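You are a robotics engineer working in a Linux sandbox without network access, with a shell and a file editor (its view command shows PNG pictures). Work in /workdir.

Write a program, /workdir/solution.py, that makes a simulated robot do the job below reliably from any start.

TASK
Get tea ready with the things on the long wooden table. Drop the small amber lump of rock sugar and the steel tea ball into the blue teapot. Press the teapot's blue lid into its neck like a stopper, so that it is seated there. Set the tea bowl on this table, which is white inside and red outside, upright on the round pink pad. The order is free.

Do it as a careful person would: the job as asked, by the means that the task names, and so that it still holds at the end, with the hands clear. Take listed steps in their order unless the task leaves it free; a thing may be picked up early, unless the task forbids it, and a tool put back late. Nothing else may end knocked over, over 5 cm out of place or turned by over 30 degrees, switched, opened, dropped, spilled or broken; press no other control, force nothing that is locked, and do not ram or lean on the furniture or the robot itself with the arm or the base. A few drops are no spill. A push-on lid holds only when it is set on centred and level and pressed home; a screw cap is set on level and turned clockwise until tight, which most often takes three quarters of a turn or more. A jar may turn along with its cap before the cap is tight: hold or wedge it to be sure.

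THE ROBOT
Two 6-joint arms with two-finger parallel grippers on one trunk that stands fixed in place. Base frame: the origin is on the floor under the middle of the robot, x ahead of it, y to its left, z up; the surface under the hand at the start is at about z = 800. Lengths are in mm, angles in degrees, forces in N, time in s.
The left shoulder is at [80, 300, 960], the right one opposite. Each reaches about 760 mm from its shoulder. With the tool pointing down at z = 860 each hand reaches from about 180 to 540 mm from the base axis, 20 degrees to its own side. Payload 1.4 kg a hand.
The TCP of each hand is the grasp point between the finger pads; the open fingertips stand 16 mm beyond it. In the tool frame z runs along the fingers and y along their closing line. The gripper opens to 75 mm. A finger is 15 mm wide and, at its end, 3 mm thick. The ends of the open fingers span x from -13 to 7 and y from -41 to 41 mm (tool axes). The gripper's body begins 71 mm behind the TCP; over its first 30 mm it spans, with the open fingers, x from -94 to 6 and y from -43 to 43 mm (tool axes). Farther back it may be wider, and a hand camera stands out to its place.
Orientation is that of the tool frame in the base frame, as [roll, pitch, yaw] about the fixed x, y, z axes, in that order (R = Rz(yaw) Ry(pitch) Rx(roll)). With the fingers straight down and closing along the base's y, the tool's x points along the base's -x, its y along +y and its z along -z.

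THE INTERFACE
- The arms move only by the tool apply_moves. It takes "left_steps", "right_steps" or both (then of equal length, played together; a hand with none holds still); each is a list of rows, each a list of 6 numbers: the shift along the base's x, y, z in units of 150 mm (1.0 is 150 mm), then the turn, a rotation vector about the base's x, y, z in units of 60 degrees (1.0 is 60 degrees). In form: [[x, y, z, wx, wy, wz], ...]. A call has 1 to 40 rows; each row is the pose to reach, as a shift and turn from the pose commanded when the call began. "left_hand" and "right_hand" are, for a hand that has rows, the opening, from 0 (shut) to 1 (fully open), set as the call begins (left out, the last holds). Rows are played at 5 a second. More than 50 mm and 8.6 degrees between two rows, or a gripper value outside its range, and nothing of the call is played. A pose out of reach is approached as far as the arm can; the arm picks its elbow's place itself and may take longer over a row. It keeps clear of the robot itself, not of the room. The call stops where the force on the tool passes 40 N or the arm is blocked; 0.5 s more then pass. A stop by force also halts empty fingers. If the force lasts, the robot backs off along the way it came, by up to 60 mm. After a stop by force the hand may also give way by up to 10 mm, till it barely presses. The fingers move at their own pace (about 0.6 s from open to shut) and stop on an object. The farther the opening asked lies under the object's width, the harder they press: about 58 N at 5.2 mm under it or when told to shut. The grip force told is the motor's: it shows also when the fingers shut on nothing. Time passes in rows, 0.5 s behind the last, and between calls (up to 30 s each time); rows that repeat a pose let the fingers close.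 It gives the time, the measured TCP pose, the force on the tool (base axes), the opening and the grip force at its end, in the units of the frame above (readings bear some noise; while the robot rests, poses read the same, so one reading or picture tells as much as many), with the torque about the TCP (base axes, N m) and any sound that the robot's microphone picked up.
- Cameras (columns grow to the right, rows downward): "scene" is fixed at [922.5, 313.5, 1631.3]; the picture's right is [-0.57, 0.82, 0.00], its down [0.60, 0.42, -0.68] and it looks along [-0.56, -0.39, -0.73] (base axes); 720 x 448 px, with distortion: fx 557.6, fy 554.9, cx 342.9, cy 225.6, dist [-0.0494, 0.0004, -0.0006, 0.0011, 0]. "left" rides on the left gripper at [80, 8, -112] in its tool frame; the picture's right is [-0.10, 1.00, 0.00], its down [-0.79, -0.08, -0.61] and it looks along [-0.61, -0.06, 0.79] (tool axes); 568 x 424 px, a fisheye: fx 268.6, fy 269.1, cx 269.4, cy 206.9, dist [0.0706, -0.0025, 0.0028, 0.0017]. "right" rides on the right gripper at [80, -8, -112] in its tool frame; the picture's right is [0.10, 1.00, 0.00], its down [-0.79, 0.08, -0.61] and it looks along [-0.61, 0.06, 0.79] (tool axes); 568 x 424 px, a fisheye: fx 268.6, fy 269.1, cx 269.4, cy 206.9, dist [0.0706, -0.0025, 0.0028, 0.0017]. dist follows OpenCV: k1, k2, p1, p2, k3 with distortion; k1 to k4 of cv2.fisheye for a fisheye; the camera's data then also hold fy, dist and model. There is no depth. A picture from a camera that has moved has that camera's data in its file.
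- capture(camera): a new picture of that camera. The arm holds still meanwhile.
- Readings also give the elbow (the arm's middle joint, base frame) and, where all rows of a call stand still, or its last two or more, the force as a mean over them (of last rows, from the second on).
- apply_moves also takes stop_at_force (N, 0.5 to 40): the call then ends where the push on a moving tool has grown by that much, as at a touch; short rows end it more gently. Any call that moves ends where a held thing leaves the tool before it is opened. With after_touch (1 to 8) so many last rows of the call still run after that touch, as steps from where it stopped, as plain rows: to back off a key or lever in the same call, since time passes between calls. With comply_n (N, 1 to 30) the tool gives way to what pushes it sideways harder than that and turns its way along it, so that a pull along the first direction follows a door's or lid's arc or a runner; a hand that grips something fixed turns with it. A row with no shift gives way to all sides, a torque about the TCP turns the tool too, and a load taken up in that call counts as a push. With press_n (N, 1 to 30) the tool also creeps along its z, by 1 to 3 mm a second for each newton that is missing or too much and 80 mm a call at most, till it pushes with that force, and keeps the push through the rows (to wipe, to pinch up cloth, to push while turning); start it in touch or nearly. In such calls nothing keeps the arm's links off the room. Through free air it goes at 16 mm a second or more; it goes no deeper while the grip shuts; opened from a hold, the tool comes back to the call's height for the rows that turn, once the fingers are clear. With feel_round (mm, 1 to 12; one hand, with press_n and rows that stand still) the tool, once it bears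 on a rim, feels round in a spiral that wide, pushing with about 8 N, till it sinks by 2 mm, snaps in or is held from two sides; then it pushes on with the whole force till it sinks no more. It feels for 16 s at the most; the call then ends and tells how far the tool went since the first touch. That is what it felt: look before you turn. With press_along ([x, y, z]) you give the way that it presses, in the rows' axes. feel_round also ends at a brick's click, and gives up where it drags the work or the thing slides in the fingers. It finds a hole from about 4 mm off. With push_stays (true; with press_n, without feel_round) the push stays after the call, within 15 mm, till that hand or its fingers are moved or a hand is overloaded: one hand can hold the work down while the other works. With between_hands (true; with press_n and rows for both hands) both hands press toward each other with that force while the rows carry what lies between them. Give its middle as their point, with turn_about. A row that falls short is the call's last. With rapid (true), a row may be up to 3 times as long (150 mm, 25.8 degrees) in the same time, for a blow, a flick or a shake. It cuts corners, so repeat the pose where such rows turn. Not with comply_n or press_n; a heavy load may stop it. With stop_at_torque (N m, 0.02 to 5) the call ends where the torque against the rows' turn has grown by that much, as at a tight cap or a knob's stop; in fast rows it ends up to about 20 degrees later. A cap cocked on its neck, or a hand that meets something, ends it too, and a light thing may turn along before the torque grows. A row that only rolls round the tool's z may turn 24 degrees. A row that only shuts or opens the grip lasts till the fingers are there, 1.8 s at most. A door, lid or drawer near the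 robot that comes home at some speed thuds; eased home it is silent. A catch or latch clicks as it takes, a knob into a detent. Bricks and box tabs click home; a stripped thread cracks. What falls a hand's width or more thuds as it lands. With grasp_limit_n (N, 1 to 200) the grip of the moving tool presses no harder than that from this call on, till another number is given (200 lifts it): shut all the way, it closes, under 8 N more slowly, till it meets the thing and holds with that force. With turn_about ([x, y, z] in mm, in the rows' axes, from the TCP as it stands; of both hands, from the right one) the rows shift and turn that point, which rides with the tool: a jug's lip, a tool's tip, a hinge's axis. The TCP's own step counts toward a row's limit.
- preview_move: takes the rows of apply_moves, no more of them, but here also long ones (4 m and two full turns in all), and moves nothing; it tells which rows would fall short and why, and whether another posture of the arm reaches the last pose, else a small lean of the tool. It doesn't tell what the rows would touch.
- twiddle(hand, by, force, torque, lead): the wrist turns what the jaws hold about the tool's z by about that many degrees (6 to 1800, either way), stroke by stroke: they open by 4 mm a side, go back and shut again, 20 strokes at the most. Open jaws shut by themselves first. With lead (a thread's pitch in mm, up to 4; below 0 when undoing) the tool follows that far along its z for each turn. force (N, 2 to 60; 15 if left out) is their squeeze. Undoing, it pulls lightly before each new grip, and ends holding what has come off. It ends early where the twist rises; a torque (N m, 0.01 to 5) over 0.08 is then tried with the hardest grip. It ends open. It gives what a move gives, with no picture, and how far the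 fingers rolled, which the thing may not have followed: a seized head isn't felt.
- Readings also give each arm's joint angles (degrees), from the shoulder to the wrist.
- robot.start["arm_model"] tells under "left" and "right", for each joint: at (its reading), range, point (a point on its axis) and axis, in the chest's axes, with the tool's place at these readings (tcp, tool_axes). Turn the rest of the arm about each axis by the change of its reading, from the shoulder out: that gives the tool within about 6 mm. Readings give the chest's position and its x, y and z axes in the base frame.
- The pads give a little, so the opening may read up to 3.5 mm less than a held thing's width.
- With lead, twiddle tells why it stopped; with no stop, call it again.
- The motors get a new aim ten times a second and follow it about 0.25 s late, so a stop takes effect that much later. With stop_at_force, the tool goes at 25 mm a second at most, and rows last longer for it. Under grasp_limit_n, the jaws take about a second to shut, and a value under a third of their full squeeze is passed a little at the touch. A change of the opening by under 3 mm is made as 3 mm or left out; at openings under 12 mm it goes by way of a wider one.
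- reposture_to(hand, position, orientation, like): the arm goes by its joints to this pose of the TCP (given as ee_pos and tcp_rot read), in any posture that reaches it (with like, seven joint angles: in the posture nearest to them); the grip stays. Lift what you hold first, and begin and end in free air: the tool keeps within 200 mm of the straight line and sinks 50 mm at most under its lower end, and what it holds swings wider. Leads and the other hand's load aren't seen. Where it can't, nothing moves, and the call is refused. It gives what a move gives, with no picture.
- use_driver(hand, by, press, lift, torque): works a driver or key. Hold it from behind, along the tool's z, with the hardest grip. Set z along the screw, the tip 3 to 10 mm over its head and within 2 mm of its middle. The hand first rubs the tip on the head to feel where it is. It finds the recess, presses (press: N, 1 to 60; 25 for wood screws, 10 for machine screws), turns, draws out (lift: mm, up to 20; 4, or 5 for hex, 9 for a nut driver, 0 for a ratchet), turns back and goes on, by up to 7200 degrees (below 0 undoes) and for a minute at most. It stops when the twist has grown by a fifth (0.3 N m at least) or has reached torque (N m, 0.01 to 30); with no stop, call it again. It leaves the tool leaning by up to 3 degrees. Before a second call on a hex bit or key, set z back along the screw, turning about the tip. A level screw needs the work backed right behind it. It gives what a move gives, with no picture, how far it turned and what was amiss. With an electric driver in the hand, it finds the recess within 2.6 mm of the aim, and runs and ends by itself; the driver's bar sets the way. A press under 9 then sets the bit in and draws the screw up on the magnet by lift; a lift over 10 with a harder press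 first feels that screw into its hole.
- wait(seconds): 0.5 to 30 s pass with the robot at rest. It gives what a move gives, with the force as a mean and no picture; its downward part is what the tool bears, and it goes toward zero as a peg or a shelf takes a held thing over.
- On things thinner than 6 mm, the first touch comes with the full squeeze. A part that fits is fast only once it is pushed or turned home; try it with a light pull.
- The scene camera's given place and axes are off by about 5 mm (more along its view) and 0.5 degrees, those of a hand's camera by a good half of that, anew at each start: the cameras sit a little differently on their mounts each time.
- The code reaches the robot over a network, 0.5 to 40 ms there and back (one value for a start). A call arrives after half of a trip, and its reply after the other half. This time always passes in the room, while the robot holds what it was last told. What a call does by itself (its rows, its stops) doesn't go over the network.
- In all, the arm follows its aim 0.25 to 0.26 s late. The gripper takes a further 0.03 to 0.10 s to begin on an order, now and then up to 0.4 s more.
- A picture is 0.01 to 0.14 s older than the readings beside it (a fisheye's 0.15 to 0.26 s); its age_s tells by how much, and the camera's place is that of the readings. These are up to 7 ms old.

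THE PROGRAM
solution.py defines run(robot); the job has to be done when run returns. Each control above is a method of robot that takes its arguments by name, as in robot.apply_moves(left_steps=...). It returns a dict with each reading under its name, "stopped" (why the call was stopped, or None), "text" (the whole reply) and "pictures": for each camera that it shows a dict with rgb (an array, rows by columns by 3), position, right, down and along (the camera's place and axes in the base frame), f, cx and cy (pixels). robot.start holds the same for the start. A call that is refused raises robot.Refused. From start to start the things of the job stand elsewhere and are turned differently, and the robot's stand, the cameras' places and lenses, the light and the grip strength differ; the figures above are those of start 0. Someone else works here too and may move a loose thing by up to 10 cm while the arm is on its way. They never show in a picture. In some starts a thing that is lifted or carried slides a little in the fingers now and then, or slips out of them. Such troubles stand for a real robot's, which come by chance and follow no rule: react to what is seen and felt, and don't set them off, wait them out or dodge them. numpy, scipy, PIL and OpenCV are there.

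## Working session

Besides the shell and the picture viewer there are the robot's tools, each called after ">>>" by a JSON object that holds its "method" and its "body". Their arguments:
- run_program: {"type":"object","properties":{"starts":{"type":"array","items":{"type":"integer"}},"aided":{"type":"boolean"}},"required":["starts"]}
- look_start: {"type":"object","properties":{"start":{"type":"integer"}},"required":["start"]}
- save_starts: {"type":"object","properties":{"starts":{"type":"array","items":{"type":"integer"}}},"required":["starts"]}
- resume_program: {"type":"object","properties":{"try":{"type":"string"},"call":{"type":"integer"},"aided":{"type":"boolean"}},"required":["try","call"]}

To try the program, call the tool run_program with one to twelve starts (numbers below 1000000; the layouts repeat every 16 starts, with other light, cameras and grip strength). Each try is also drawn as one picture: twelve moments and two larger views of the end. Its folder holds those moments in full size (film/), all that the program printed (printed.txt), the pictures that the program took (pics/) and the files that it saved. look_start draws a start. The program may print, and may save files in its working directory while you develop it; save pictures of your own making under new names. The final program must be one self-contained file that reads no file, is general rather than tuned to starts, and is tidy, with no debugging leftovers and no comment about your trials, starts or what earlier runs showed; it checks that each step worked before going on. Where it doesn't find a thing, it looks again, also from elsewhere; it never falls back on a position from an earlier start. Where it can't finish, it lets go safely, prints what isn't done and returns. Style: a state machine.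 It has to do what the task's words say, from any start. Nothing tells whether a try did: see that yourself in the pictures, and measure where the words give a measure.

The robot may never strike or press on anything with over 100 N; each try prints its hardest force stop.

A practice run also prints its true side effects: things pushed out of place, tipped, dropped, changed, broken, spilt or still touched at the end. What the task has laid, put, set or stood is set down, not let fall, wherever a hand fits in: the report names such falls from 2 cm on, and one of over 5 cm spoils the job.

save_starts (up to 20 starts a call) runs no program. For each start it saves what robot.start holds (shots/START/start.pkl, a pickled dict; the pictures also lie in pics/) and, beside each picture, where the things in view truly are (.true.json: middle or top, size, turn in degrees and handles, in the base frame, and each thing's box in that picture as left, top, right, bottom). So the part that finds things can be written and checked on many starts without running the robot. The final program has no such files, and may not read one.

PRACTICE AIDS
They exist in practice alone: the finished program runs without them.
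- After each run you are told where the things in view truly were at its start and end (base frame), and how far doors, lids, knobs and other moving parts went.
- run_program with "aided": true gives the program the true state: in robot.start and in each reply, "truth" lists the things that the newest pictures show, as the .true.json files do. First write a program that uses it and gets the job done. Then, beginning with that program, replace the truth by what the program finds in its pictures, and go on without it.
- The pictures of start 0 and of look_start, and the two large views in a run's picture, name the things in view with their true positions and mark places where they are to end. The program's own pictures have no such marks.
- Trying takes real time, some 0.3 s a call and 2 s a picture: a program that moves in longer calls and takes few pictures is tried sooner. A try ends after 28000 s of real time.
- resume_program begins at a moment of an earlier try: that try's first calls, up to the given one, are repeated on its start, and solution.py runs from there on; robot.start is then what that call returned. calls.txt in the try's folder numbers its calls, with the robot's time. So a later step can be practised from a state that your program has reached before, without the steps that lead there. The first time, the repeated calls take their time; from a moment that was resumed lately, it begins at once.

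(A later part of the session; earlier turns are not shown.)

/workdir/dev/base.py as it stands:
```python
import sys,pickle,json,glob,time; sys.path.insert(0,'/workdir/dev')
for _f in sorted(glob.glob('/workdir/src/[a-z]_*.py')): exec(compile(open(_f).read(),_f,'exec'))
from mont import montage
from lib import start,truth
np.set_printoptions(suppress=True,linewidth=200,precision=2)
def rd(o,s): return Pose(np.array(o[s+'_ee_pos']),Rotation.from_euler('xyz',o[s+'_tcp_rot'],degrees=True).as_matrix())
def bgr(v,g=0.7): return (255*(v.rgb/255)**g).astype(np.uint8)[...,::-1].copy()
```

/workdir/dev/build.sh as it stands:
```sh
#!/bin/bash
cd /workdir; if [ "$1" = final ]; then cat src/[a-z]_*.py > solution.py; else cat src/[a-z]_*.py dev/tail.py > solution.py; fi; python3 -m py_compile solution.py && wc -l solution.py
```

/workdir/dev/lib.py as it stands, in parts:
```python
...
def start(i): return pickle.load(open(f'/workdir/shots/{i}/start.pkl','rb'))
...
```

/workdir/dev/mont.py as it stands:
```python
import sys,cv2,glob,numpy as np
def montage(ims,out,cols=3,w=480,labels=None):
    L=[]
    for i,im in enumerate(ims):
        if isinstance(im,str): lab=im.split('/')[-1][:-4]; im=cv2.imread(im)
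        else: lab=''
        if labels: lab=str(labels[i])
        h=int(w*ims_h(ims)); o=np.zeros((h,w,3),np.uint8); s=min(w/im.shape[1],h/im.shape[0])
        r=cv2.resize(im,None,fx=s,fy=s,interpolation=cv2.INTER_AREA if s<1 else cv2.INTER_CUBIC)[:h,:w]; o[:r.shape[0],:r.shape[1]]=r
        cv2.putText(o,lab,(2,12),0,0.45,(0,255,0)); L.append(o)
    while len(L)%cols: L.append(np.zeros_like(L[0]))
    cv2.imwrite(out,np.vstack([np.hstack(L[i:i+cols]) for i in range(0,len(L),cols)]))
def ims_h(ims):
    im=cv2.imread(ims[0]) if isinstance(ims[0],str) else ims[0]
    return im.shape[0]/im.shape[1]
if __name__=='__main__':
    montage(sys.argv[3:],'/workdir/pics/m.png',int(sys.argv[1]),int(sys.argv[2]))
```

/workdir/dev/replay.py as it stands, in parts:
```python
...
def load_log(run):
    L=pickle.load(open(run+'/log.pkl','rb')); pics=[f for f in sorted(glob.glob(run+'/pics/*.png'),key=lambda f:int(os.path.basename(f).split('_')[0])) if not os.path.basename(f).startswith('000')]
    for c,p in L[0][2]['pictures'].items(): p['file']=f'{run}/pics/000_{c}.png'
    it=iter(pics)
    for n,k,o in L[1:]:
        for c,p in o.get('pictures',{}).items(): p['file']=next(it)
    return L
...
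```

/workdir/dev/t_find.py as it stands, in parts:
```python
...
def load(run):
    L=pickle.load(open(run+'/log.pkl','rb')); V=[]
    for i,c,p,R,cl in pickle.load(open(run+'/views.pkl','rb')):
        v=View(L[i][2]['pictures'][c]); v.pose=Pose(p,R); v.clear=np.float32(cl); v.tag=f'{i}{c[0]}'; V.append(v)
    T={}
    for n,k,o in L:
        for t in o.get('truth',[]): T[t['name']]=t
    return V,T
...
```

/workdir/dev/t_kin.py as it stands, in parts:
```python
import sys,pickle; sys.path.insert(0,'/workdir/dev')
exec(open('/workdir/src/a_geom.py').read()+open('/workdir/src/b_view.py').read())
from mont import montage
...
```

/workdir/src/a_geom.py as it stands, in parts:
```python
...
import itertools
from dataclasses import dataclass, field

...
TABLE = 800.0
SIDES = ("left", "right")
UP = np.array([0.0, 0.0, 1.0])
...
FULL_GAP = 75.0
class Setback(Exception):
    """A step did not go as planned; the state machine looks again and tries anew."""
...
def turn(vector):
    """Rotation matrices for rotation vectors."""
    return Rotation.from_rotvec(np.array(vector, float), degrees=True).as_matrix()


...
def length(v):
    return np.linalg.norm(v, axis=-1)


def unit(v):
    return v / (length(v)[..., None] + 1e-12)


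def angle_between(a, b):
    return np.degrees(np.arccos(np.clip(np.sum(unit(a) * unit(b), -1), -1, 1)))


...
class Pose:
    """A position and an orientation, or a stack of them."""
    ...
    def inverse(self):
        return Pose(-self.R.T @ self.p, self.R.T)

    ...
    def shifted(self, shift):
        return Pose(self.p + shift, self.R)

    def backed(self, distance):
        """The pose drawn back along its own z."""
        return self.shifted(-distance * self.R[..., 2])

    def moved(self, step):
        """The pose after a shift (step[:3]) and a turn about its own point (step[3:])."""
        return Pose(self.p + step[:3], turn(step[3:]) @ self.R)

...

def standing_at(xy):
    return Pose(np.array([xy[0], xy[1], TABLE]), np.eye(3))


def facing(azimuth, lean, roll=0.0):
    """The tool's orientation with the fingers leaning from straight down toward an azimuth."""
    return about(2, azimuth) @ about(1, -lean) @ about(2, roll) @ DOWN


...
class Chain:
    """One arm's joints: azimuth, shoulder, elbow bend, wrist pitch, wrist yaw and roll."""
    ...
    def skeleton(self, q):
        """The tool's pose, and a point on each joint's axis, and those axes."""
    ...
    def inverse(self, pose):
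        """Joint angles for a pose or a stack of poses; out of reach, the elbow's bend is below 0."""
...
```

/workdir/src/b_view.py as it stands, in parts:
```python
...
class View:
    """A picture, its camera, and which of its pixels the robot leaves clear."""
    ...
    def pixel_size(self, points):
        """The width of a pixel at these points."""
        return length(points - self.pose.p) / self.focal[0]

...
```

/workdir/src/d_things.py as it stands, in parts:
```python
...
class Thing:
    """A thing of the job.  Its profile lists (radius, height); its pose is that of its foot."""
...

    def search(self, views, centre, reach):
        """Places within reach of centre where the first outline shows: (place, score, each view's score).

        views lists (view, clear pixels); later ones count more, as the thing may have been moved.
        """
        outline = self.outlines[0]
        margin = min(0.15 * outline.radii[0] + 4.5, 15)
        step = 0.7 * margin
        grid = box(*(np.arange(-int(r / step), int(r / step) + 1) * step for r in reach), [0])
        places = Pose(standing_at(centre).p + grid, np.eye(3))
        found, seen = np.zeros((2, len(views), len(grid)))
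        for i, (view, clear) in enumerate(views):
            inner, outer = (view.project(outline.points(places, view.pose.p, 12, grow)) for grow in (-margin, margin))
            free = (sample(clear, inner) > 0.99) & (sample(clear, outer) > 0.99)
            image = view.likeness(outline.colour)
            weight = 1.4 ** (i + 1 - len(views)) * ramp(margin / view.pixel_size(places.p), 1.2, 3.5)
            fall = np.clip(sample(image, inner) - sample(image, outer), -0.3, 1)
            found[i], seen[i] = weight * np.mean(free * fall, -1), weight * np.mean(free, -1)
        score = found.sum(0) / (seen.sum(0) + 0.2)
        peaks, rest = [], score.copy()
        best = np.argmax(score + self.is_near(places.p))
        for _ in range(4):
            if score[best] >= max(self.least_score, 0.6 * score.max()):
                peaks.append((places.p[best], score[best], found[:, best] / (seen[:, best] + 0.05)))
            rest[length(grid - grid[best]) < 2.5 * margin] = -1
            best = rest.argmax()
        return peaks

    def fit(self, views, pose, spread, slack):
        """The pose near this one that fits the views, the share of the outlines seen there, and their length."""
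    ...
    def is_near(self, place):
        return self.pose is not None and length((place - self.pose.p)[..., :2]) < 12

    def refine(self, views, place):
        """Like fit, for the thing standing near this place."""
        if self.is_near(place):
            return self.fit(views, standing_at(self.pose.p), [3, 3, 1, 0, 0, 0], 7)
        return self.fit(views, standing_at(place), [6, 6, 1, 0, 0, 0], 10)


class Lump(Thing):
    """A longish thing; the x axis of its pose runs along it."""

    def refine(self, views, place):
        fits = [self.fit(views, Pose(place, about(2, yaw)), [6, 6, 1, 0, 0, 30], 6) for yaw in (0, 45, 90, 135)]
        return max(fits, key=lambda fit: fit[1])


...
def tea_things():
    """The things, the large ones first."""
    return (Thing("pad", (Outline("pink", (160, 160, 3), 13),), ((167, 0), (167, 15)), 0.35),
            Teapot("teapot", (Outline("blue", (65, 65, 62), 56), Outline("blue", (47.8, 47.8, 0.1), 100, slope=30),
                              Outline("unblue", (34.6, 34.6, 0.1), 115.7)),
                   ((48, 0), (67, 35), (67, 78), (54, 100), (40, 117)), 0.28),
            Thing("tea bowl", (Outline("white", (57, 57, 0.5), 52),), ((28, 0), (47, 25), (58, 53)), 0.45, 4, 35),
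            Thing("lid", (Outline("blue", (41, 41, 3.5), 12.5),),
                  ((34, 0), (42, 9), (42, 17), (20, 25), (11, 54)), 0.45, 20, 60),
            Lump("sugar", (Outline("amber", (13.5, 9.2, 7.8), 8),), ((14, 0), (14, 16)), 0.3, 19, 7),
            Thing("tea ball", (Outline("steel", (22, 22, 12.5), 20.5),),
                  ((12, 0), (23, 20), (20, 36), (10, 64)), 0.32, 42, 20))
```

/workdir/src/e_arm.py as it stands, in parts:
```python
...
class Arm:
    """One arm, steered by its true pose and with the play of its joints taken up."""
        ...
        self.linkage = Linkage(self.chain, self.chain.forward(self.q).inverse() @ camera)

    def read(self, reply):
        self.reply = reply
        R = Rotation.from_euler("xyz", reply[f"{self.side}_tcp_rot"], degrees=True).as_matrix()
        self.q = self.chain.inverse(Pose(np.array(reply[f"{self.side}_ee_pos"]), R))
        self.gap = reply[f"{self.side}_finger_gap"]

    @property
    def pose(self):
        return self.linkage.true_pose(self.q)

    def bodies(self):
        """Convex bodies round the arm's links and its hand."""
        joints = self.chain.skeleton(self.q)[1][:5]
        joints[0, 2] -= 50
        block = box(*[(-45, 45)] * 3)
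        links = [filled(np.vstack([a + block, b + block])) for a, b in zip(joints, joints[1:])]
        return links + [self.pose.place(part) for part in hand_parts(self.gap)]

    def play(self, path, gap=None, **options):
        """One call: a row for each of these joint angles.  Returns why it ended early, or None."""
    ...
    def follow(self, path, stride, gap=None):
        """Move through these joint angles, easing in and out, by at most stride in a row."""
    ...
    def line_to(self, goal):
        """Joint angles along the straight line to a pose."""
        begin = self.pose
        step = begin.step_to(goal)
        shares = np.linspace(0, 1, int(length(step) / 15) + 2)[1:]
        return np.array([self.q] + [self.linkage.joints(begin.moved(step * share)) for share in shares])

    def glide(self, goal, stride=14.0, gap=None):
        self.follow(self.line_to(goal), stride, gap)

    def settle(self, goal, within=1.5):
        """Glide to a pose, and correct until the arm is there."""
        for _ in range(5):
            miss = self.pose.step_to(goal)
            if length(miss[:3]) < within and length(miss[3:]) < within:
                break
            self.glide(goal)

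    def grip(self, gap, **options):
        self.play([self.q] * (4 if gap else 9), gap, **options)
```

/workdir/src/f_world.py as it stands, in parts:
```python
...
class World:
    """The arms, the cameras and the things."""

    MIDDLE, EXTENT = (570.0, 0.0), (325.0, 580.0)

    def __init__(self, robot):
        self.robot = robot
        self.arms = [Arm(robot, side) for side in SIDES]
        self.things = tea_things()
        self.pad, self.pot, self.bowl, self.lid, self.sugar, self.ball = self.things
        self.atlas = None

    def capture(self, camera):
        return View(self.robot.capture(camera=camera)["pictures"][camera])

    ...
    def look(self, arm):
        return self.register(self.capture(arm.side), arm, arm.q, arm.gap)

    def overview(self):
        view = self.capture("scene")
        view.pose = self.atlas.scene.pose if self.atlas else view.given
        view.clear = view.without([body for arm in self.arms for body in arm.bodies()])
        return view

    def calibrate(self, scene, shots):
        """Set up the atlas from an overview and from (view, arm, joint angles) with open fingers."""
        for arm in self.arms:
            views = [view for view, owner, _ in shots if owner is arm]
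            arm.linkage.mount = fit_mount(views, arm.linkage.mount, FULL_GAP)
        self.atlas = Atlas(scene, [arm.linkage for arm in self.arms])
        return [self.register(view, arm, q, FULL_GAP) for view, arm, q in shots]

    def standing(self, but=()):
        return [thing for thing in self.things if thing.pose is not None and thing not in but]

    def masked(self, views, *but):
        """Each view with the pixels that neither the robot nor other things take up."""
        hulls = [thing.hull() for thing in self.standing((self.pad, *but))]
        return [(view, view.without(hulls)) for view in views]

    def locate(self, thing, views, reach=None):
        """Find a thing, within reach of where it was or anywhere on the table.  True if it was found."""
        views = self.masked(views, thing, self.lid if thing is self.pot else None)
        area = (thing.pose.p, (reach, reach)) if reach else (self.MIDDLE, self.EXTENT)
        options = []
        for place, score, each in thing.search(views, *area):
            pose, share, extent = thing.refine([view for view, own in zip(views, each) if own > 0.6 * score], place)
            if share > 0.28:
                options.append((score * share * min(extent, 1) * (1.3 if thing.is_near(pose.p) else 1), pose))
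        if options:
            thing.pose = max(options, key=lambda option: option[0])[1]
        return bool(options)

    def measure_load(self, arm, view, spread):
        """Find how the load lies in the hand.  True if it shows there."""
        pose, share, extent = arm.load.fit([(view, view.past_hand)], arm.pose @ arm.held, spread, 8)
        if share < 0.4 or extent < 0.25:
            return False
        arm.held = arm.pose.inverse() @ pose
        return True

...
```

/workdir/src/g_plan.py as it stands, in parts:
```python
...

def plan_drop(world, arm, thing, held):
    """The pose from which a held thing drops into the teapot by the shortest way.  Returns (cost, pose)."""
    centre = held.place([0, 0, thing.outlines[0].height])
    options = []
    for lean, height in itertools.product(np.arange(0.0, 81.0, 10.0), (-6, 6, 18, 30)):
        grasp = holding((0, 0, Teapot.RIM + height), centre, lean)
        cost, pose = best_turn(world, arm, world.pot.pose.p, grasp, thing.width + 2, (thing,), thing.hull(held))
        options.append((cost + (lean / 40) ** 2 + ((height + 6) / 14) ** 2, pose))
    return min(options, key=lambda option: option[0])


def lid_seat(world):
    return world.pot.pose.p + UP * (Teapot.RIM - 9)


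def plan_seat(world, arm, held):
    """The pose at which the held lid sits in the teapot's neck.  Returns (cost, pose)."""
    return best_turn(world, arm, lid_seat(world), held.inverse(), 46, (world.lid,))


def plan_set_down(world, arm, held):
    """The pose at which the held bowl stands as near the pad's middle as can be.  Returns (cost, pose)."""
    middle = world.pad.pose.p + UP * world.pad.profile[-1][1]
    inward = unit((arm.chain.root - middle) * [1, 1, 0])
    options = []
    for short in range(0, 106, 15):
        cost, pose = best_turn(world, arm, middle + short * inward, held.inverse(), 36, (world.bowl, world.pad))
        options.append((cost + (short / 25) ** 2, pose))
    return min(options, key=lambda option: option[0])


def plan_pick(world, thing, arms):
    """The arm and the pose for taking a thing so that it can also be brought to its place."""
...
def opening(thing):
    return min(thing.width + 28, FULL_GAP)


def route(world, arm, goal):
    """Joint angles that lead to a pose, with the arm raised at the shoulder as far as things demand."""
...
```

View /workdir/pics/m.png

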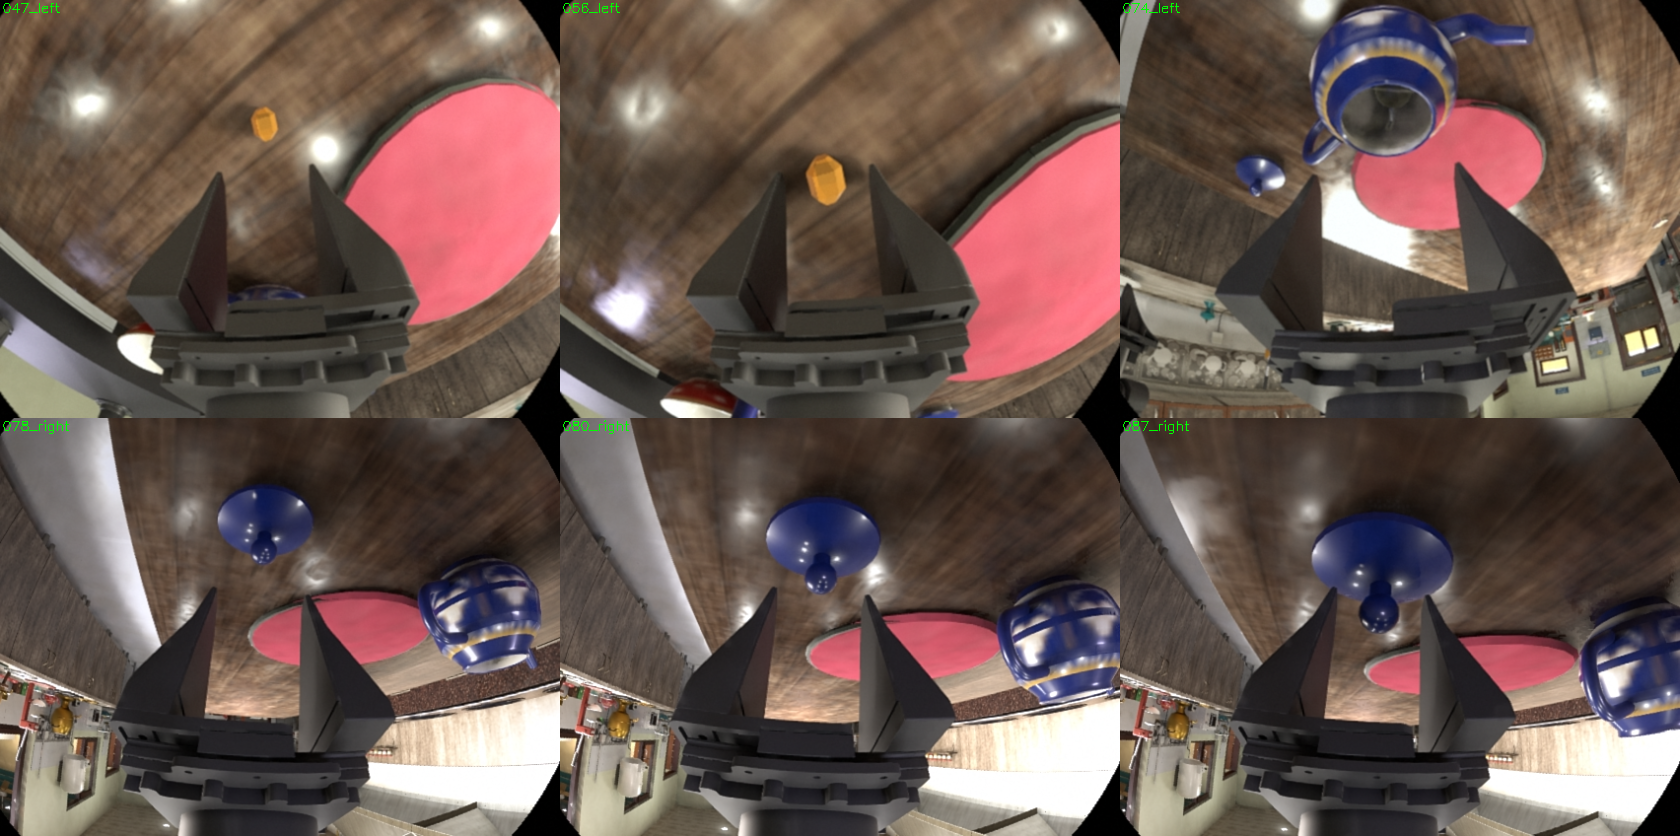

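```bash
cd /workdir && python3 - <<'EOF'
p='/workdir/src/d_things.py'; s=open(p).read()
s=s.replace('''    def search(self, views, centre, reach):
        """Places within reach of centre where''','''    def search(self, views, grounded, centre, reach):
        """Places within reach of centre where''')
s=s.replace("places = Pose(standing_at(centre).p + grid, np.eye(3))","places = Pose(grounded(centre + grid), np.eye(3))")
s=s.replace('''            return self.fit(views, standing_at(self.pose.p), [3, 3, 1, 0, 0, 0], 7)
        return self.fit(views, standing_at(place), [6, 6, 1, 0, 0, 0], 10)
''','''            return self.fit(views, Pose(np.r_[self.pose.p[:2], place[2]], np.eye(3)), [3, 3, 1, 0, 0, 0], 7)
        return self.fit(views, Pose(place, np.eye(3)), [6, 6, 1, 0, 0, 0], 10)
''')
open(p,'w').write(s)
p='/workdir/src/a_geom.py'; s=open(p).read()
s=s.replace('''def standing_at(xy):
    return Pose(np.array([xy[0], xy[1], TABLE]), np.eye(3))


''','')
s=s.replace('''def unit(v):''','''def apart(a, b):
    """The distance between places, seen from above."""
    return length((a - b)[..., :2])


def unit(v):''')
s=s.replace('''    def moved(self, step):''','''    def levelled(self):
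        return Pose(self.p, turn(np.degrees(np.cross(self.R[:, 2], UP))) @ self.R)

    def moved(self, step):''')
open(p,'w').write(s)
p='/workdir/src/d_things.py'; s=open(p).read()
s=s.replace("length((place - self.pose.p)[..., :2]) < 12","apart(place, self.pose.p) < 12")
open(p,'w').write(s)

p='/workdir/src/f_world.py'; s=open(p).read()
s=s.replace("MIDDLE, EXTENT = (570.0, 0.0), (325.0, 580.0)","MIDDLE, EXTENT = np.array([570.0, 0.0, TABLE]), (345.0, 580.0)")
old=s[s.index("    def locate(self"):s.index("    def measure_load")]
new='''    def grounded(self, places, thing=None):
        """The places, moved to the height of the table or the pad there."""
        places = np.array(places, float)
        places[..., 2] = TABLE
        if self.pad.pose is not None and thing is not self.pad:
            places[..., 2] += Pad.TOP * (apart(places, self.pad.pose.p) < Pad.RADIUS)
        return places

    def locate(self, thing, views, reach=None):
        """Find a thing, within reach of where it was or anywhere on the table.  True if it was found."""
        views = self.masked(views, thing, self.lid if thing is self.pot else None)
        area = (thing.pose.p, (reach, reach)) if reach else (self.MIDDLE, self.EXTENT)
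        options = []
        for place, score, each in thing.search(views, lambda places: self.grounded(places, thing), *area):
            pose, share, extent = thing.refine([view for view, own in zip(views, each) if own > 0.6 * score], place)
            if share > 0.28:
                options.append((score * share * min(extent, 1) * (1.3 if thing.is_near(pose.p) else 1), pose))
        if options:
            thing.pose = max(options, key=lambda option: option[0])[1]
        return bool(options)

    def is_gone(self, thing, view):
        """Whether the view shows the thing's place well, and the thing does not stand there."""
        views = self.masked([view], thing, self.lid if thing is self.pot else None)
        if view.pixel_size(thing.pose.p) > 0.25 * thing.outlines[0].radii[0]:
            return False
        _, share, extent = thing.refine(views, thing.pose.p)
        return extent > 0.45 * len(thing.outlines) and share < 0.28

    def refresh(self, view, but=()):
        """Follow things that have been moved.  True if there were any."""
        moved = False
        for thing in self.standing(but):
            before = thing.pose
            if before.p[2] < TABLE + 30 and self.is_gone(thing, view) and self.locate(thing, [view], 130):
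                moved |= apart(thing.pose.p, before.p) > 12
        return moved

'''
s=s.replace(old,new)
open(p,'w').write(s)

p='/workdir/src/d_things.py'; s=open(p).read()
s=s.replace('''class Lump(Thing):''','''class Pad(Thing):
    RADIUS, TOP = 160.0, 15.0


class Lump(Thing):''').replace('return (Thing("pad"','return (Pad("pad"')
open(p,'w').write(s)
p='/workdir/src/g_plan.py'; s=open(p).read()
s=s.replace("UP * world.pad.profile[-1][1]","UP * Pad.TOP")
s=s.replace('''def plan_drop(world''','''def cheapest(options, trouble):
    """The rest of the option that costs least; each begins with its cost."""
    best = min(options, key=lambda option: option[0], default=(np.inf,))
    if best[0] == np.inf:
        raise Setback(trouble)
    return best[1:]


def plan_drop(world''') if 0 else s
open(p,'w').write(s)
p='/workdir/src/e_arm.py'; s=open(p).read()
s=s.replace('''    def bodies(self):''','''    @property
    def holds(self):
        return self.load is not None and self.gap > max(self.load.width - 7, 1)

    def bodies(self):''')
open(p,'w').write(s)
EOF
cat > src/h_machine.py <<'EOF'
# ---------------------------------------------------------------------------------------------
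# The state machine
# ---------------------------------------------------------------------------------------------

class TeaMaker:
    """Each state is a method that does one step, checks it, and returns the next state."""

    REST = ((300, 480, 1010), 35, 10)
    LOOKOUTS = (((350, 180, 1010), -20, 4), ((480, 200, 1020), -15, 18))
    MORE_LOOKOUTS = (((440, 440, 1000), 15, 8), ((560, 330, 1010), 0, 25), ((570, 60, 1020), -25, 25),
                     ((400, 0, 1010), -45, 0), ((310, 260, 1000), -10, -15))
    MOST_SETBACKS = 8

    def __init__(self, robot):
        self.robot = robot
        self.world = world = World(robot)
        self.todo = [world.ball, world.sugar, world.lid, world.bowl]
        self.given_up = []
        self.setbacks = Counter()
        self.arm = None

    def run(self):
        state = self.survey
        while state:
            try:
                state = state()
            except (Setback, self.robot.Refused) as setback:
                print(f"Setback: {setback}")
                self.setbacks[self.thing] += 1
                state = self.recover if self.setbacks[self.thing] < 2 * self.MOST_SETBACKS else None
        for thing in self.given_up + self.todo:
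            print(f"Not done: the {thing.name} is not in its place.")

    # Helpers

    @property
    def thing(self):
        return self.todo[0] if self.todo else None

    @property
    def target(self):
        return self.world.pad if self.thing is self.world.bowl else self.world.pot

    @property
    def deliver(self):
        return {self.world.lid: self.seat, self.world.bowl: self.set_down}.get(self.thing, self.drop)

    def travel(self, arm, goal, gap=None):
        arm.follow(route(self.world, arm, goal), 28 if arm.load else 40, gap)

    def travel_to(self, arm, station):
        point, azimuth, lean = station
        self.travel(arm, Pose(arm.mirror * point, facing(azimuth * arm.mirror[1], lean)), FULL_GAP)

    def find_again(self, thing, leeway=15):
        """Look for a thing near its last place.  Returns the hand's view and how far that place was off."""
        world, before = self.world, thing.pose
        view = world.look(self.arm)
        if not (world.locate(thing, [view], 130) or world.locate(thing, [view, world.overview()], 130)):
            thing.pose = None if thing is self.thing else before
            raise Setback(f"the {thing.name} is not where it was")
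        shift = thing.pose.p - before.p
        if length(shift) > leeway:
            raise Setback(f"the {thing.name} has moved")
        return view, shift

    def check_grip(self):
        if not self.arm.holds:
            raise Setback(f"the {self.thing.name} is not in the hand")

    def let_go(self, gap):
        self.arm.grip(gap)
        self.arm.load = None

    def tick_off(self):
        self.todo.remove(self.thing)
        return self.choose

    # States

    def survey(self):
        """Look over the table with both hands and the scene camera, and find everything."""
        world, shots = self.world, []
        for arm in world.arms:
            first = (View(self.robot.start["pictures"][arm.side]), arm, arm.q)
            arm.glide(arm.pose.shifted(70 * UP), 25, FULL_GAP)
            for station in self.LOOKOUTS:
                self.travel_to(arm, station)
                shots.append((world.capture(arm.side), arm, arm.q))
            shots.append(first)
            self.travel_to(arm, self.REST)
        scene = world.overview()
        views = world.calibrate(scene, shots)
        for thing in world.things:
            world.locate(thing, views[0:2] + views[3:5] + [scene])
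        return self.choose

    def choose(self):
        """Draw back, see whether anything has moved, and go on with what is left."""
        world = self.world
        if self.arm:
            self.travel_to(self.arm, self.REST)
            self.arm = None
        if not self.todo:
            return None
        if self.setbacks[self.thing] >= self.MOST_SETBACKS:
            self.given_up.append(self.thing)
            return self.tick_off()
        scene = world.overview()
        world.refresh(scene)
        for thing in (self.target, self.thing):
            if thing.pose is None and not world.locate(thing, [scene]):
                return self.search
        return self.fetch

    def search(self):
        """Look from more places for the next thing and for where it is to go."""
        world = self.world
        for self.arm in world.arms:
            views = []
            for station in self.LOOKOUTS + self.MORE_LOOKOUTS:
                self.travel_to(self.arm, station)
                views = views[-1:] + [world.look(self.arm)]
                if all([thing.pose is not None or world.locate(thing, views) for thing in (self.target, self.thing)]):
                    return self.choose
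            self.travel_to(self.arm, self.REST)
        self.setbacks[self.thing] += self.MOST_SETBACKS // 2
        return self.choose

    def fetch(self):
        """Go to the next thing, looking at it again and again on the way, and take it."""
        world, thing = self.world, self.thing
        arm, goal = plan_pick(world, thing, world.arms)
        self.arm, planned = arm, thing.pose
        self.travel(arm, goal.backed(80), opening(thing))
        for back in (40, 0, 0):
            view, shift = self.find_again(thing)
            if back and world.refresh(view, (thing,)):
                raise Setback("something has moved")
            if back and 20 < angle_between(thing.pose.R[:, 0], planned.R[:, 0]) < 160:
                raise Setback(f"the {thing.name} lies at another angle")
            goal = goal.shifted(shift)
            arm.settle(goal.backed(back), 4 if back else 1.5)
        arm.load, arm.held, thing.pose = thing, arm.pose.inverse() @ thing.pose, None
        arm.grip(0, grasp_limit_n=thing.squeeze)
        self.check_grip()
        arm.glide(arm.pose.shifted(35 * UP))
        self.check_grip()
        return self.deliver

    def drop(self):
        """Bring the load into the teapot's mouth and let it go."""
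        world, arm, thing = self.world, self.arm, self.thing
        goal = plan_drop(world, arm, thing, arm.held)[1]
        self.travel(arm, goal.backed(70).shifted(15 * UP))
        goal = goal.shifted(self.find_again(world.pot)[1])
        arm.glide(goal.shifted(25 * UP))
        arm.settle(goal, 2.5)
        self.find_again(world.pot, 8)
        self.check_grip()
        self.let_go(thing.width + 10)
        arm.glide(goal.shifted(25 * UP))
        arm.glide(goal.backed(70).shifted(15 * UP), gap=FULL_GAP)
        if world.locate(thing, [world.look(arm), world.overview()]):
            raise Setback(f"the {thing.name} lies beside the teapot")
        return self.tick_off()

    def seat(self):
        """Set the lid into the teapot's neck and press it home."""
        world, arm = self.world, self.arm
        goal = plan_seat(world, arm, arm.held)[1]
        self.travel(arm, goal.backed(60).shifted(15 * UP))
        for above in (28, 14, 14):
            view = self.find_again(world.pot)[0]
            world.measure_load(arm, view, [2, 2, 2, 4, 4, 0])
            goal = Pose(lid_seat(world), (arm.pose @ arm.held).levelled().R) @ arm.held.inverse()
            arm.settle(goal.shifted(above * UP), 1.0)
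        arm.play(arm.line_to(goal.shifted(-2 * UP))[1:], stop_at_force=20)
        world.measure_load(arm, self.find_again(world.pot)[0], [2, 2, 2, 4, 4, 0])
        arm.play([arm.q] * 15, press_n=28, press_along=[0, 0, -1])
        world.measure_load(arm, self.find_again(world.pot)[0], [2, 2, 2, 4, 4, 0])
        self.let_go(46)
        world.lid.pose = Pose(lid_seat(world), np.eye(3))
        arm.glide(arm.pose.backed(70))
        world.look(arm)
        return self.tick_off()

    def set_down(self):
        """Stand the bowl on the pad."""
        world, arm = self.world, self.arm
        world.measure_load(arm, world.look(arm), [3, 3, 3, 6, 6, 0])
        goal = plan_set_down(world, arm, arm.held)[1]
        self.travel(arm, goal.shifted(35 * UP))
        view = self.find_again(world.pad, 25)[0]
        world.measure_load(arm, view, [3, 3, 3, 6, 6, 0])
        arm.glide(goal.shifted(-2 * UP), 7)
        world.measure_load(arm, world.look(arm), [3, 3, 3, 6, 6, 0])
        world.bowl.pose = arm.pose @ arm.held
        self.let_go(34)
        arm.glide(arm.pose.backed(70))
        self.find_again(world.bowl)
        return self.tick_off()

    def recover(self):
        """Get clear of whatever is near the hand, then go on with the load or start anew."""
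        arm = self.arm
        if arm is None:
            return self.choose
        if arm.holds:
            arm.glide(arm.pose.shifted(25 * UP))
            return self.deliver
        if arm.load:
            self.let_go(opening(arm.load))
        arm.glide(arm.pose.backed(60))
        return self.choose


def run(robot):
    TeaMaker(robot).run()
EOF
sed -i 's/^from dataclasses import dataclass, field/from collections import Counter\nfrom dataclasses import dataclass/' src/a_geom.py; dev/build.sh
```

```text
1360 solution.py
```

>>> {"method": "run_program", "body": {"starts": [3], "aided": true}}

```text
start 3: the program ran to its end; ended at 234 s after 134 calls; force stops 0; side effects: brew pot was pushed out of place; picture: runs/015_start3/film.png
truly, at the start (base frame, mm): rock sugar lump middle [587.0, 213.0, 808.0], turned 61.0 degrees; teapot middle [446.0, 46.0, 858.0], turned 89.0 degrees; filled tea ball middle [477.0, 294.0, 832.0], turned -102.0 degrees; teapot lid middle [451.0, -220.0, 827.0], turned -122.0 degrees; tea bowl middle [290.0, 90.0, 827.0], turned 90.0 degrees; quilted pot pad middle [690.0, -15.0, 807.0]
truly, at the end (base frame, mm): teapot middle [400.0, 4.0, 858.0], turned 89.0 degrees; filled tea ball middle [396.0, -30.0, 833.0], turned -148.0 degrees; teapot lid middle [401.0, 0.0, 931.0], turned -99.0 degrees; tea bowl middle [652.0, -23.0, 842.0], turned 56.0 degrees; quilted pot pad middle [690.0, -15.0, 807.0]
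 0.77 0.87
   #95 locate teapot 1 True [443.1  44.5 800.3] [-0.   0.   0.2] (0.54 0.55 0.9) (0.63 0.17 1.2 @417,22) (0.62 0.50 0.5 @477,82) (0.52 0.14 1.0 @409,-38)
   #95 load True [-0.1  0.   0.1 -0.1 -0.2  0.1] at [442.9  44.2 920.7] tilt 0.2 fit 0.73 0.87
   #96 play {'stop_at_force': 20} [ -0.9   0.2 -13.5  -0.2   0.2   0.1] F [4.2, 2.5, 1.8] gap 20.7 load at [441.8  44.2 907.1]
   #97 locate teapot 1 True [442.9  44.5 800.1] [-0.1  0.  -0.2] (0.53 0.44 0.9) (0.58 0.11 1.0 @405,-37) (0.54 0.30 1.2 @417,19) (0.39 0.12 0.6 @366,-32)
   #97 load True [-0.6 -0.1  1.   0.1 -0.2 -0.1] at [443.2  44.3 906.3] tilt 0.1 fit 0.56 0.87
   #98 play {'press_n': 28, 'press_along': [0, 0, -1]} [ 2.8  3.1 -6.   4.6 -4.9 -0. ] F [-5.3, -4.4, 19.9] gap 20.7 load at [449.8  51.  900.9]
   #99 look 626 [-0.2 -1.1  3.   0.2 -0.2  0. ]
   #99 locate teapot 1 True [443.8  45.1 800.5] [0.9 0.6 0.4] (0.66 0.55 0.9) (0.62 0.10 1.2 @417,25) (0.61 0.29 0.5 @501,85) (0.59 0.15 0.9 @405,-38)
   #99 load True [ 2.6  0.1 -1.7  0.3  4.3 -0.2] at [447.5  48.3 904.6] tilt 2.8 fit 0.47 0.88
   #100 grip right 46 -> 46.0 0.5 [467.9  65.2 926.3] lean 37
   #102 look 364 [ 1.5  0.1 -2.9 -0.2  0.  -0.1]
#102 STATE choose ['tea bowl']
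   #104 locate teapot 1 True [398.7   1.4 800.2] [-45.2 -43.8  -0.3] (0.68 0.32 2.6) (0.45 0.12 1.6 @351,41) (0.45 0.19 2.6 @387,-20)
#104 STATE fetch ['tea bowl']
   #106 look 383 [ 1.4 -0.1 -3.  -1.5 -0.2 -0.3]
   #106 locate tea bowl 1 True [286.6  91.1 800.8] [-1.   1.6  0.7] (0.77 0.88 0.8)
   #111 settled [ 5.4 -0.   2.2 -1.1 -1.  -0.8]
   #112 locate tea bowl 1 True [286.5  91.1 800.9] [-0.1 -0.   0.1] (0.80 0.94 0.8)
   #117 settled [ 5.1 -0.9  1.2 -1.3 -1.  -0.6]
   #118 locate tea bowl 1 True [286.4  90.9 801.1] [-0.2 -0.2  0.2] (0.74 1.00 0.8)
   #123 settled [ 4.9 -1.5  1.2 -1.3 -0.9 -0.9]
   #124 grip right 0 -> 6.7 41.4 [247.5  49.8 844.5] lean 28
#125 STATE set_down ['tea bowl']
   #126 load True [ 1.2  3.7 -2.3 -6.6 -0.1 -0.2] at [282.8  84.6 831.6] tilt 5.5 fit 0.90 0.68
   #128 locate pad 1 True [681.7 -11.5 800.7] [-3.1  3.7  1.6] (0.68 0.38 0.4) (0.47 0.33 0.4 @673,-7)
   #128 load True [ 8.6  0.2  7.7 -0.1  2.5  1. ] at [636.8 -26.6 837. ] tilt 3.3 fit 0.95 0.70
   #130 load True [-0.1  0.4  0.6 -0.  -0.1 -0. ] at [649.6 -21.4 816.6] tilt 4.0 fit 0.86 0.70
   #131 grip right 34 -> 34.0 0.0 [595.9 -32.5 866.5] lean 24
   #133 locate tea bowl 1 True [647.5 -22.1 816.6] [-2.2 -0.7  0.1] (0.82 0.89 0.9)
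#133 STATE choose []
END calls 135 cpu 36
```

```bash
cd /workdir && sed -n '/STATE choose \[.lid/,/#96/p' runs/015_start3/printed.txt | cut -c1-170; python3 - <<'EOF'
import sys; sys.path.insert(0,'dev')
from replay import *
L=load_log('runs/015_start3')
for i in (96,98,100,101): print(i,L[i][2]['text'])
import subprocess
fs=[L[i][2]['pictures']['right']['file'] for i in (95,97,99,102)]+[L[i][2]['pictures'][L[i][1]['camera']]['file'] for i in (118,130)]
subprocess.run('rm -f pics/m.png; python3 dev/mont.py 3 560 '+' '.join(fs),shell=True)
EOF
```

```text
#56 STATE choose ['lid']
#58 STATE fetch ['lid']
   #60 locate lid 1 True [ 447.4 -218.3  800.5] [-2.3  2.3 -0.5] (0.83 0.60 1.0)
   #62 locate lid 1 True [ 447.2 -218.2  800.5] [-0.2  0.1 -0. ] (0.82 0.57 1.0)
   #65 locate lid 1 True [ 447.7 -218.2  800.1] [ 0.5  0.  -0.4] (0.72 0.48 0.9)
   #67 grip right 0 -> 20.7 50.3 [ 444.4 -219.   844.7] lean 28
#68 STATE seat ['lid']
  #69 !! stopped in row 5 (right hand): the held thing left the tool; the commanded pose is now the measured one []
Setback: the right arm stopped: stopped in row 5 (right hand): the held thing left the tool; the commanded pose is now the measured one
#69 STATE recover ['lid']
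   #70 grip right 48 -> 47.7 0.0 [ 450.3 -218.1  928.8] lean 35
#71 STATE choose ['lid']
   #73 locate lid 1 True [ 446.7 -212.7  800.1]  (0.83 0.95 1.0)
#73 STATE fetch ['lid']
   #75 locate lid 1 True [ 446.6 -211.6  801. ] [-0.1  1.   1. ] (0.83 0.65 1.0)
   #77 locate lid 1 True [ 446.5 -211.9  801. ] [-0.1 -0.2  0. ] (0.81 0.60 1.0)
   #80 locate lid 1 True [ 446.8 -212.3  800.7] [ 0.3 -0.4 -0.3] (0.72 0.57 0.9)
   #82 grip right 0 -> 20.7 49.6 [ 444.3 -213.1  845.7] lean 28
#83 STATE seat ['lid']
   #85 look 431 [ 1.4  0.3 -3.1 -0.5 -0.2  0.1]
   #85 locate teapot 1 True [442.9  44.2 800.3] [ 0.2 -0.7 -0.4] (0.54 0.65 1.3) (0.63 0.17 1.5 @413,23) (0.62 0.48 0.5 @482,78) (0.48 0.10 1.2 @404,-14)
   #85 load True [-1.   0.9 -0.7 -0.2 -2.4  0.1] at [420.5  27.  971.5] tilt 1.6 fit 0.71 0.87
   #90 locate teapot 1 True [443.1  44.4 800.1] [ 0.2  0.2 -0.2] (0.50 0.60 1.2) (0.63 0.12 1.3 @416,19) (0.63 0.42 0.5 @477,76) (0.42 0.06 0.8 @398,-27)
   #90 load True [-0.1  0.   0.2 -0.  -0.1  0. ] at [441.9  44.8 933.9] tilt 0.3 fit 0.77 0.87
   #95 locate teapot 1 True [443.1  44.5 800.3] [-0.   0.   0.2] (0.54 0.55 0.9) (0.63 0.17 1.2 @417,22) (0.62 0.50 0.5 @477,82) (0.52 0.14 1.0 @409,-38)
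   #95 load True [-0.1  0.   0.1 -0.1 -0.2  0.1] at [442.9  44.2 920.7] tilt 0.2 fit 0.73 0.87
   #96 play {'stop_at_force': 20} [ -0.9   0.2 -13.5  -0.2   0.2   0.1] F [4.2, 2.5, 1.8] gap 20.7 load at [441.8  44.2 907.1]
96 time: 164.7
left_ee_pos: [305.9, 479.8, 1009.4]
left_tcp_rot: [-179.6, 11.2, -143.8]
left_ft_force: [-0.2, -0.4, 0.5]
left_torque: [0.01, 0.02, -0.02]
left_finger_gap: 74.7
left_finger_force: 0.0
left_joint angles: [-36.4, 6.6, 0.0, 90.0, 72.2, 89.5, -0.2]
left_elbow: [100.9, 330.1, 1222.0]
right_ee_pos: [443.4, 41.9, 955.5]
right_tcp_rot: [178.9, 25.4, -139.1]
right_ft_force: [4.2, 2.5, 1.8]
right_torque: [-0.01, 0.03, 0.01]
right_finger_gap: 20.7
right_finger_force: 50.0
right_joint angles: [41.4, 43.4, 0.0, 51.5, 59.7, 89.2, 0.5]
right_elbow: [210.9, -166.9, 1152.2]
right joints allow a turn about the tool's z of: [120.0, -120.0]
chest position: [0.1, -0.1, 960.0]
chest axes: [[1.0, 0.0, 0.0], [0.0, 1.0, 0.0], [0.0, 0.0, 1.0]]
98 time: 169.0
left_ee_pos: [305.9, 479.8, 1009.4]
left_tcp_rot: [-179.6, 11.2, -143.8]
left_ft_force: [-0.1, 0.0, -0.5]
left_mean force: [0.26, 0.01, -0.06]
left_torque: [0.0, 0.02, -0.02]
left_finger_gap: 74.7
left_finger_force: 0.1
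left_joint angles: [-36.4, 6.6, 0.0, 90.0, 72.2, 89.5, -0.2]
left_elbow: [100.9, 330.1, 1222.0]
right_ee_pos: [446.8, 45.2, 949.2]
right_tcp_rot: [178.8, 32.1, -139.2]
right_ft_force: [-5.3, -4.4, 19.9]
right_mean force: [2.08, 1.87, 14.35]
right_torque: [-0.32, 0.31, -0.03]
right_finger_gap: 20.7
right_finger_force: 49.9
right_joint angles: [41.4, 36.2, 0.0, 66.9, 44.8, 89.1, 0.6]
right_elbow: [191.9, -184.2, 1173.0]
right joints allow a turn about the tool's z of: [120.0, -120.0]
chest position: [-0.3, -0.2, 960.0]
chest axes: [[1.0, 0.0, 0.0004], [0.0, 1.0, 0.0002], [-0.0004, -0.0002, 1.0]]
100 time: 171.4
left_ee_pos: [305.8, 479.8, 1009.4]
left_tcp_rot: [-179.6, 11.2, -143.8]
left_ft_force: [-0.2, -0.2, 0.1]
left_mean force: [0.29, -0.18, 0.01]
left_torque: [0.0, 0.02, 0.0]
left_finger_gap: 74.7
left_finger_force: 0.0
left_joint angles: [-36.4, 6.6, 0.0, 90.0, 72.2, 89.5, -0.2]
left_elbow: [100.9, 330.1, 1222.0]
right_ee_pos: [471.1, 65.6, 927.5]
right_tcp_rot: [179.1, 37.1, -139.0]
right_ft_force: [0.8, 0.9, 6.3]
right_mean force: [0.42, 0.54, 9.26]
right_torque: [-0.04, 0.07, 0.01]
right_finger_gap: 46.0
right_finger_force: 0.5
right_joint angles: [41.5, 39.7, 0.0, 68.1, 35.1, 89.4, 0.3]
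right_elbow: [200.9, -174.9, 1163.1]
right joints allow a turn about the tool's z of: [120.0, -120.0]
chest position: [0.1, -0.1, 960.0]
chest axes: [[1.0, 0.0, 0.0], [0.0, 1.0, 0.0], [0.0, 0.0, 1.0]]
101 time: 173.7
left_ee_pos: [305.8, 479.8, 1009.4]
left_tcp_rot: [-179.6, 11.2, -143.8]
left_ft_force: [-0.9, 0.0, 0.3]
left_torque: [0.01, 0.01, 0.0]
left_finger_gap: 74.7
left_finger_force: 0.0
left_joint angles: [-36.4, 6.6, 0.0, 90.0, 72.2, 89.5, -0.2]
left_elbow: [100.9, 330.1, 1222.0]
right_ee_pos: [426.7, 27.7, 922.7]
right_tcp_rot: [179.2, 29.5, -138.9]
right_ft_force: [4.8, 3.9, 0.7]
right_torque: [0.03, -0.06, 0.01]
right_finger_gap: 46.0
right_finger_force: 0.8
right_joint angles: [41.6, 32.3, 0.0, 78.3, 39.9, 89.4, 0.4]
right_elbow: [180.1, -192.8, 1183.0]
right joints allow a turn about the tool's z of: [120.0, -120.0]
chest position: [0.1, -0.1, 960.0]
chest axes: [[1.0, 0.0, 0.0], [0.0, 1.0, 0.0], [0.0, 0.0, 1.0]]
```

View /workdir/pics/m.png

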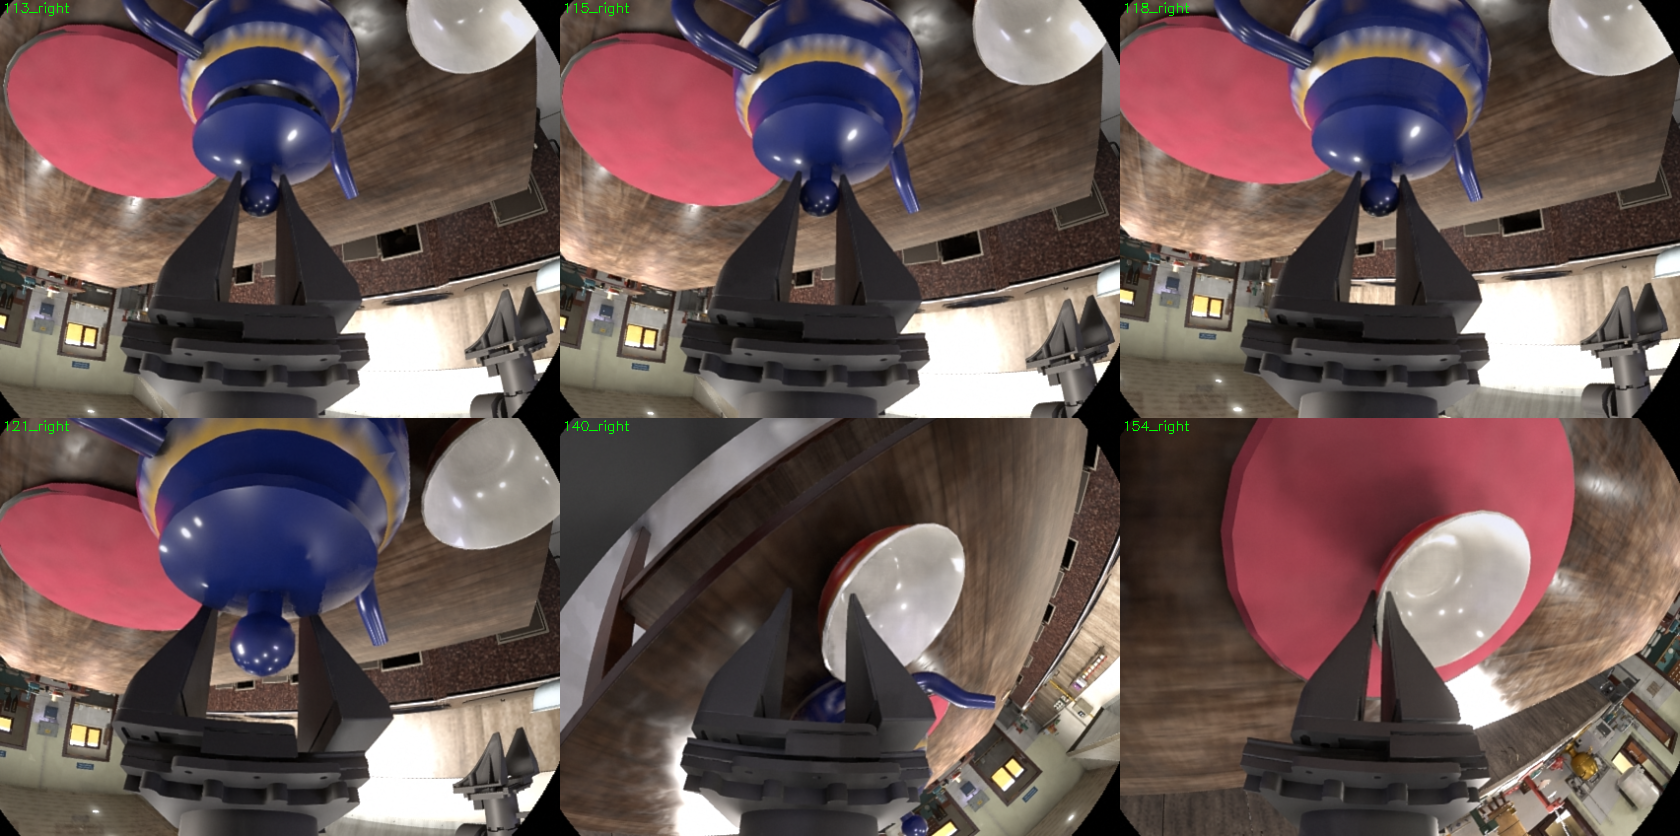

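```bash
cd /workdir && cat > dev/t_stiff.py <<'EOF'
exec(open('/workdir/dev/base.py').read())
from replay import load_log
for run in sys.argv[1:]:
  L=load_log(run); st=L[0][2]
  for s in SIDES:
    ch=Chain(st,s); cmd=rd(st,s); D=[];T=[]
    for i,(n,k,o) in enumerate(L):
        if n!='apply_moves' or s+'_steps' not in k: continue
        cmd=cmd.moved(np.array(k[s+'_steps'][-1])*Arm.ROW_UNITS)
        q=ch.inverse(rd(o,s))
        if o['stopped']: cmd=rd(o,s); continue
        tool,pts,ax=ch.skeleton(q); F=np.array(o[s+'_ft_force']); M=np.array(o[s+'_torque'])
        tau=np.sum(ax*(np.cross((tool.p-pts)/1000,F)+M),-1)
        if 'press_n' in k:
            for dz in (70,80): 
                d=ch.inverse(cmd.shifted(-dz*UP))-q; print('press',dz,d,tau,-tau/d)
            break
        D.append(ch.inverse(cmd)-q); T.append(tau)
    D=np.array(D);T=np.array(T)
    print(s,len(D))
    for j in range(6):
        A=np.c_[D[:,j],np.ones(len(D))]; x=np.linalg.lstsq(A,T[:,j],rcond=None)[0]; print('  J',j,'K %.3f c %.2f'%(-x[0],x[1]),'res %.3f'%np.std(T[:,j]-A@x),'sd tau %.2f'%T[:,j].std(),'lag range',D[:,j].min().round(2),D[:,j].max().round(2))
EOF
python3 dev/t_stiff.py runs/015_start3 runs/011_start0 2>&1 | head -40; ls runs
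```

```text
left 32
  J 0 K 0.860 c 0.00 res 0.320 sd tau 0.36 lag range -0.26 0.46
  J 1 K 0.188 c 0.15 res 0.586 sd tau 0.60 lag range -1.2 0.94
  J 2 K 0.803 c 0.19 res 0.924 sd tau 0.97 lag range -0.85 0.55
  J 3 K 0.349 c 0.24 res 0.782 sd tau 0.79 lag range -0.8 0.49
  J 4 K -0.045 c 0.05 res 0.112 sd tau 0.11 lag range -0.44 0.55
  J 5 K 0.355 c -0.00 res 0.111 sd tau 0.13 lag range -0.41 0.38
press 70 [-0.03  6.25  1.66 -1.91  0.37 -0.18] [ 0.1  -9.4  -4.83  0.21 -0.05  0.04] [3.85 1.51 2.91 0.11 0.13 0.21]
press 80 [-0.03  6.62  3.31 -3.93  0.37 -0.18] [ 0.1  -9.4  -4.83  0.21 -0.05  0.04] [3.85 1.42 1.46 0.05 0.13 0.21]
right 31
  J 0 K 0.311 c -0.01 res 0.258 sd tau 0.26 lag range -0.25 0.26
  J 1 K -0.137 c 0.30 res 0.604 sd tau 0.61 lag range -1.36 0.87
  J 2 K 1.529 c 0.20 res 0.827 sd tau 1.11 lag range -0.8 0.97
  J 3 K -1.115 c 0.37 res 0.858 sd tau 0.93 lag range -1.07 0.31
  J 4 K -0.106 c 0.01 res 0.089 sd tau 0.09 lag range -0.38 0.39
  J 5 K 0.078 c 0.01 res 0.043 sd tau 0.04 lag range -0.31 0.3
left 4
  J 0 K 0.353 c -0.02 res 0.251 sd tau 0.26 lag range 0.01 0.45
  J 1 K -0.477 c 0.64 res 0.371 sd tau 0.55 lag range -1.18 0.96
  J 2 K 1.331 c -0.05 res 0.423 sd tau 1.02 lag range -1.43 0.35
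  J 3 K -2.625 c -0.19 res 0.376 sd tau 0.81 lag range -0.19 0.53
  J 4 K -0.588 c -0.04 res 0.098 sd tau 0.13 lag range -0.04 0.29
  J 5 K 0.103 c -0.01 res 0.062 sd tau 0.06 lag range -0.12 0.17
right 4
  J 0 K -0.058 c 0.00 res 0.148 sd tau 0.15 lag range -0.37 0.44
  J 1 K -0.161 c 0.67 res 0.427 sd tau 0.44 lag range -1.19 0.59
  J 2 K 1.909 c 0.14 res 0.902 sd tau 1.13 lag range -0.5 0.46
  J 3 K -0.008 c 0.02 res 0.990 sd tau 0.99 lag range -0.47 0.33
  J 4 K 0.096 c 0.02 res 0.062 sd tau 0.06 lag range -0.22 0.23
  J 5 K 0.097 c -0.00 res 0.046 sd tau 0.05 lag range -0.3 0.47
002_start0
003_start0
007_start1
007_start2
008_start1
009_start21
009_start3
010_start21
010_start3
011_start0
011_start10
011_start11
011_start12
011_start13
011_start3
011_start4
011_start5
011_start6
011_start7
011_start8
011_start9
012_start14
012_start15
012_start17
012_start18
012_start20
012_start22
012_start23
012_start26
012_start28
012_start31
012_start41
012_start43
013_start3
014_start3
015_start3
```

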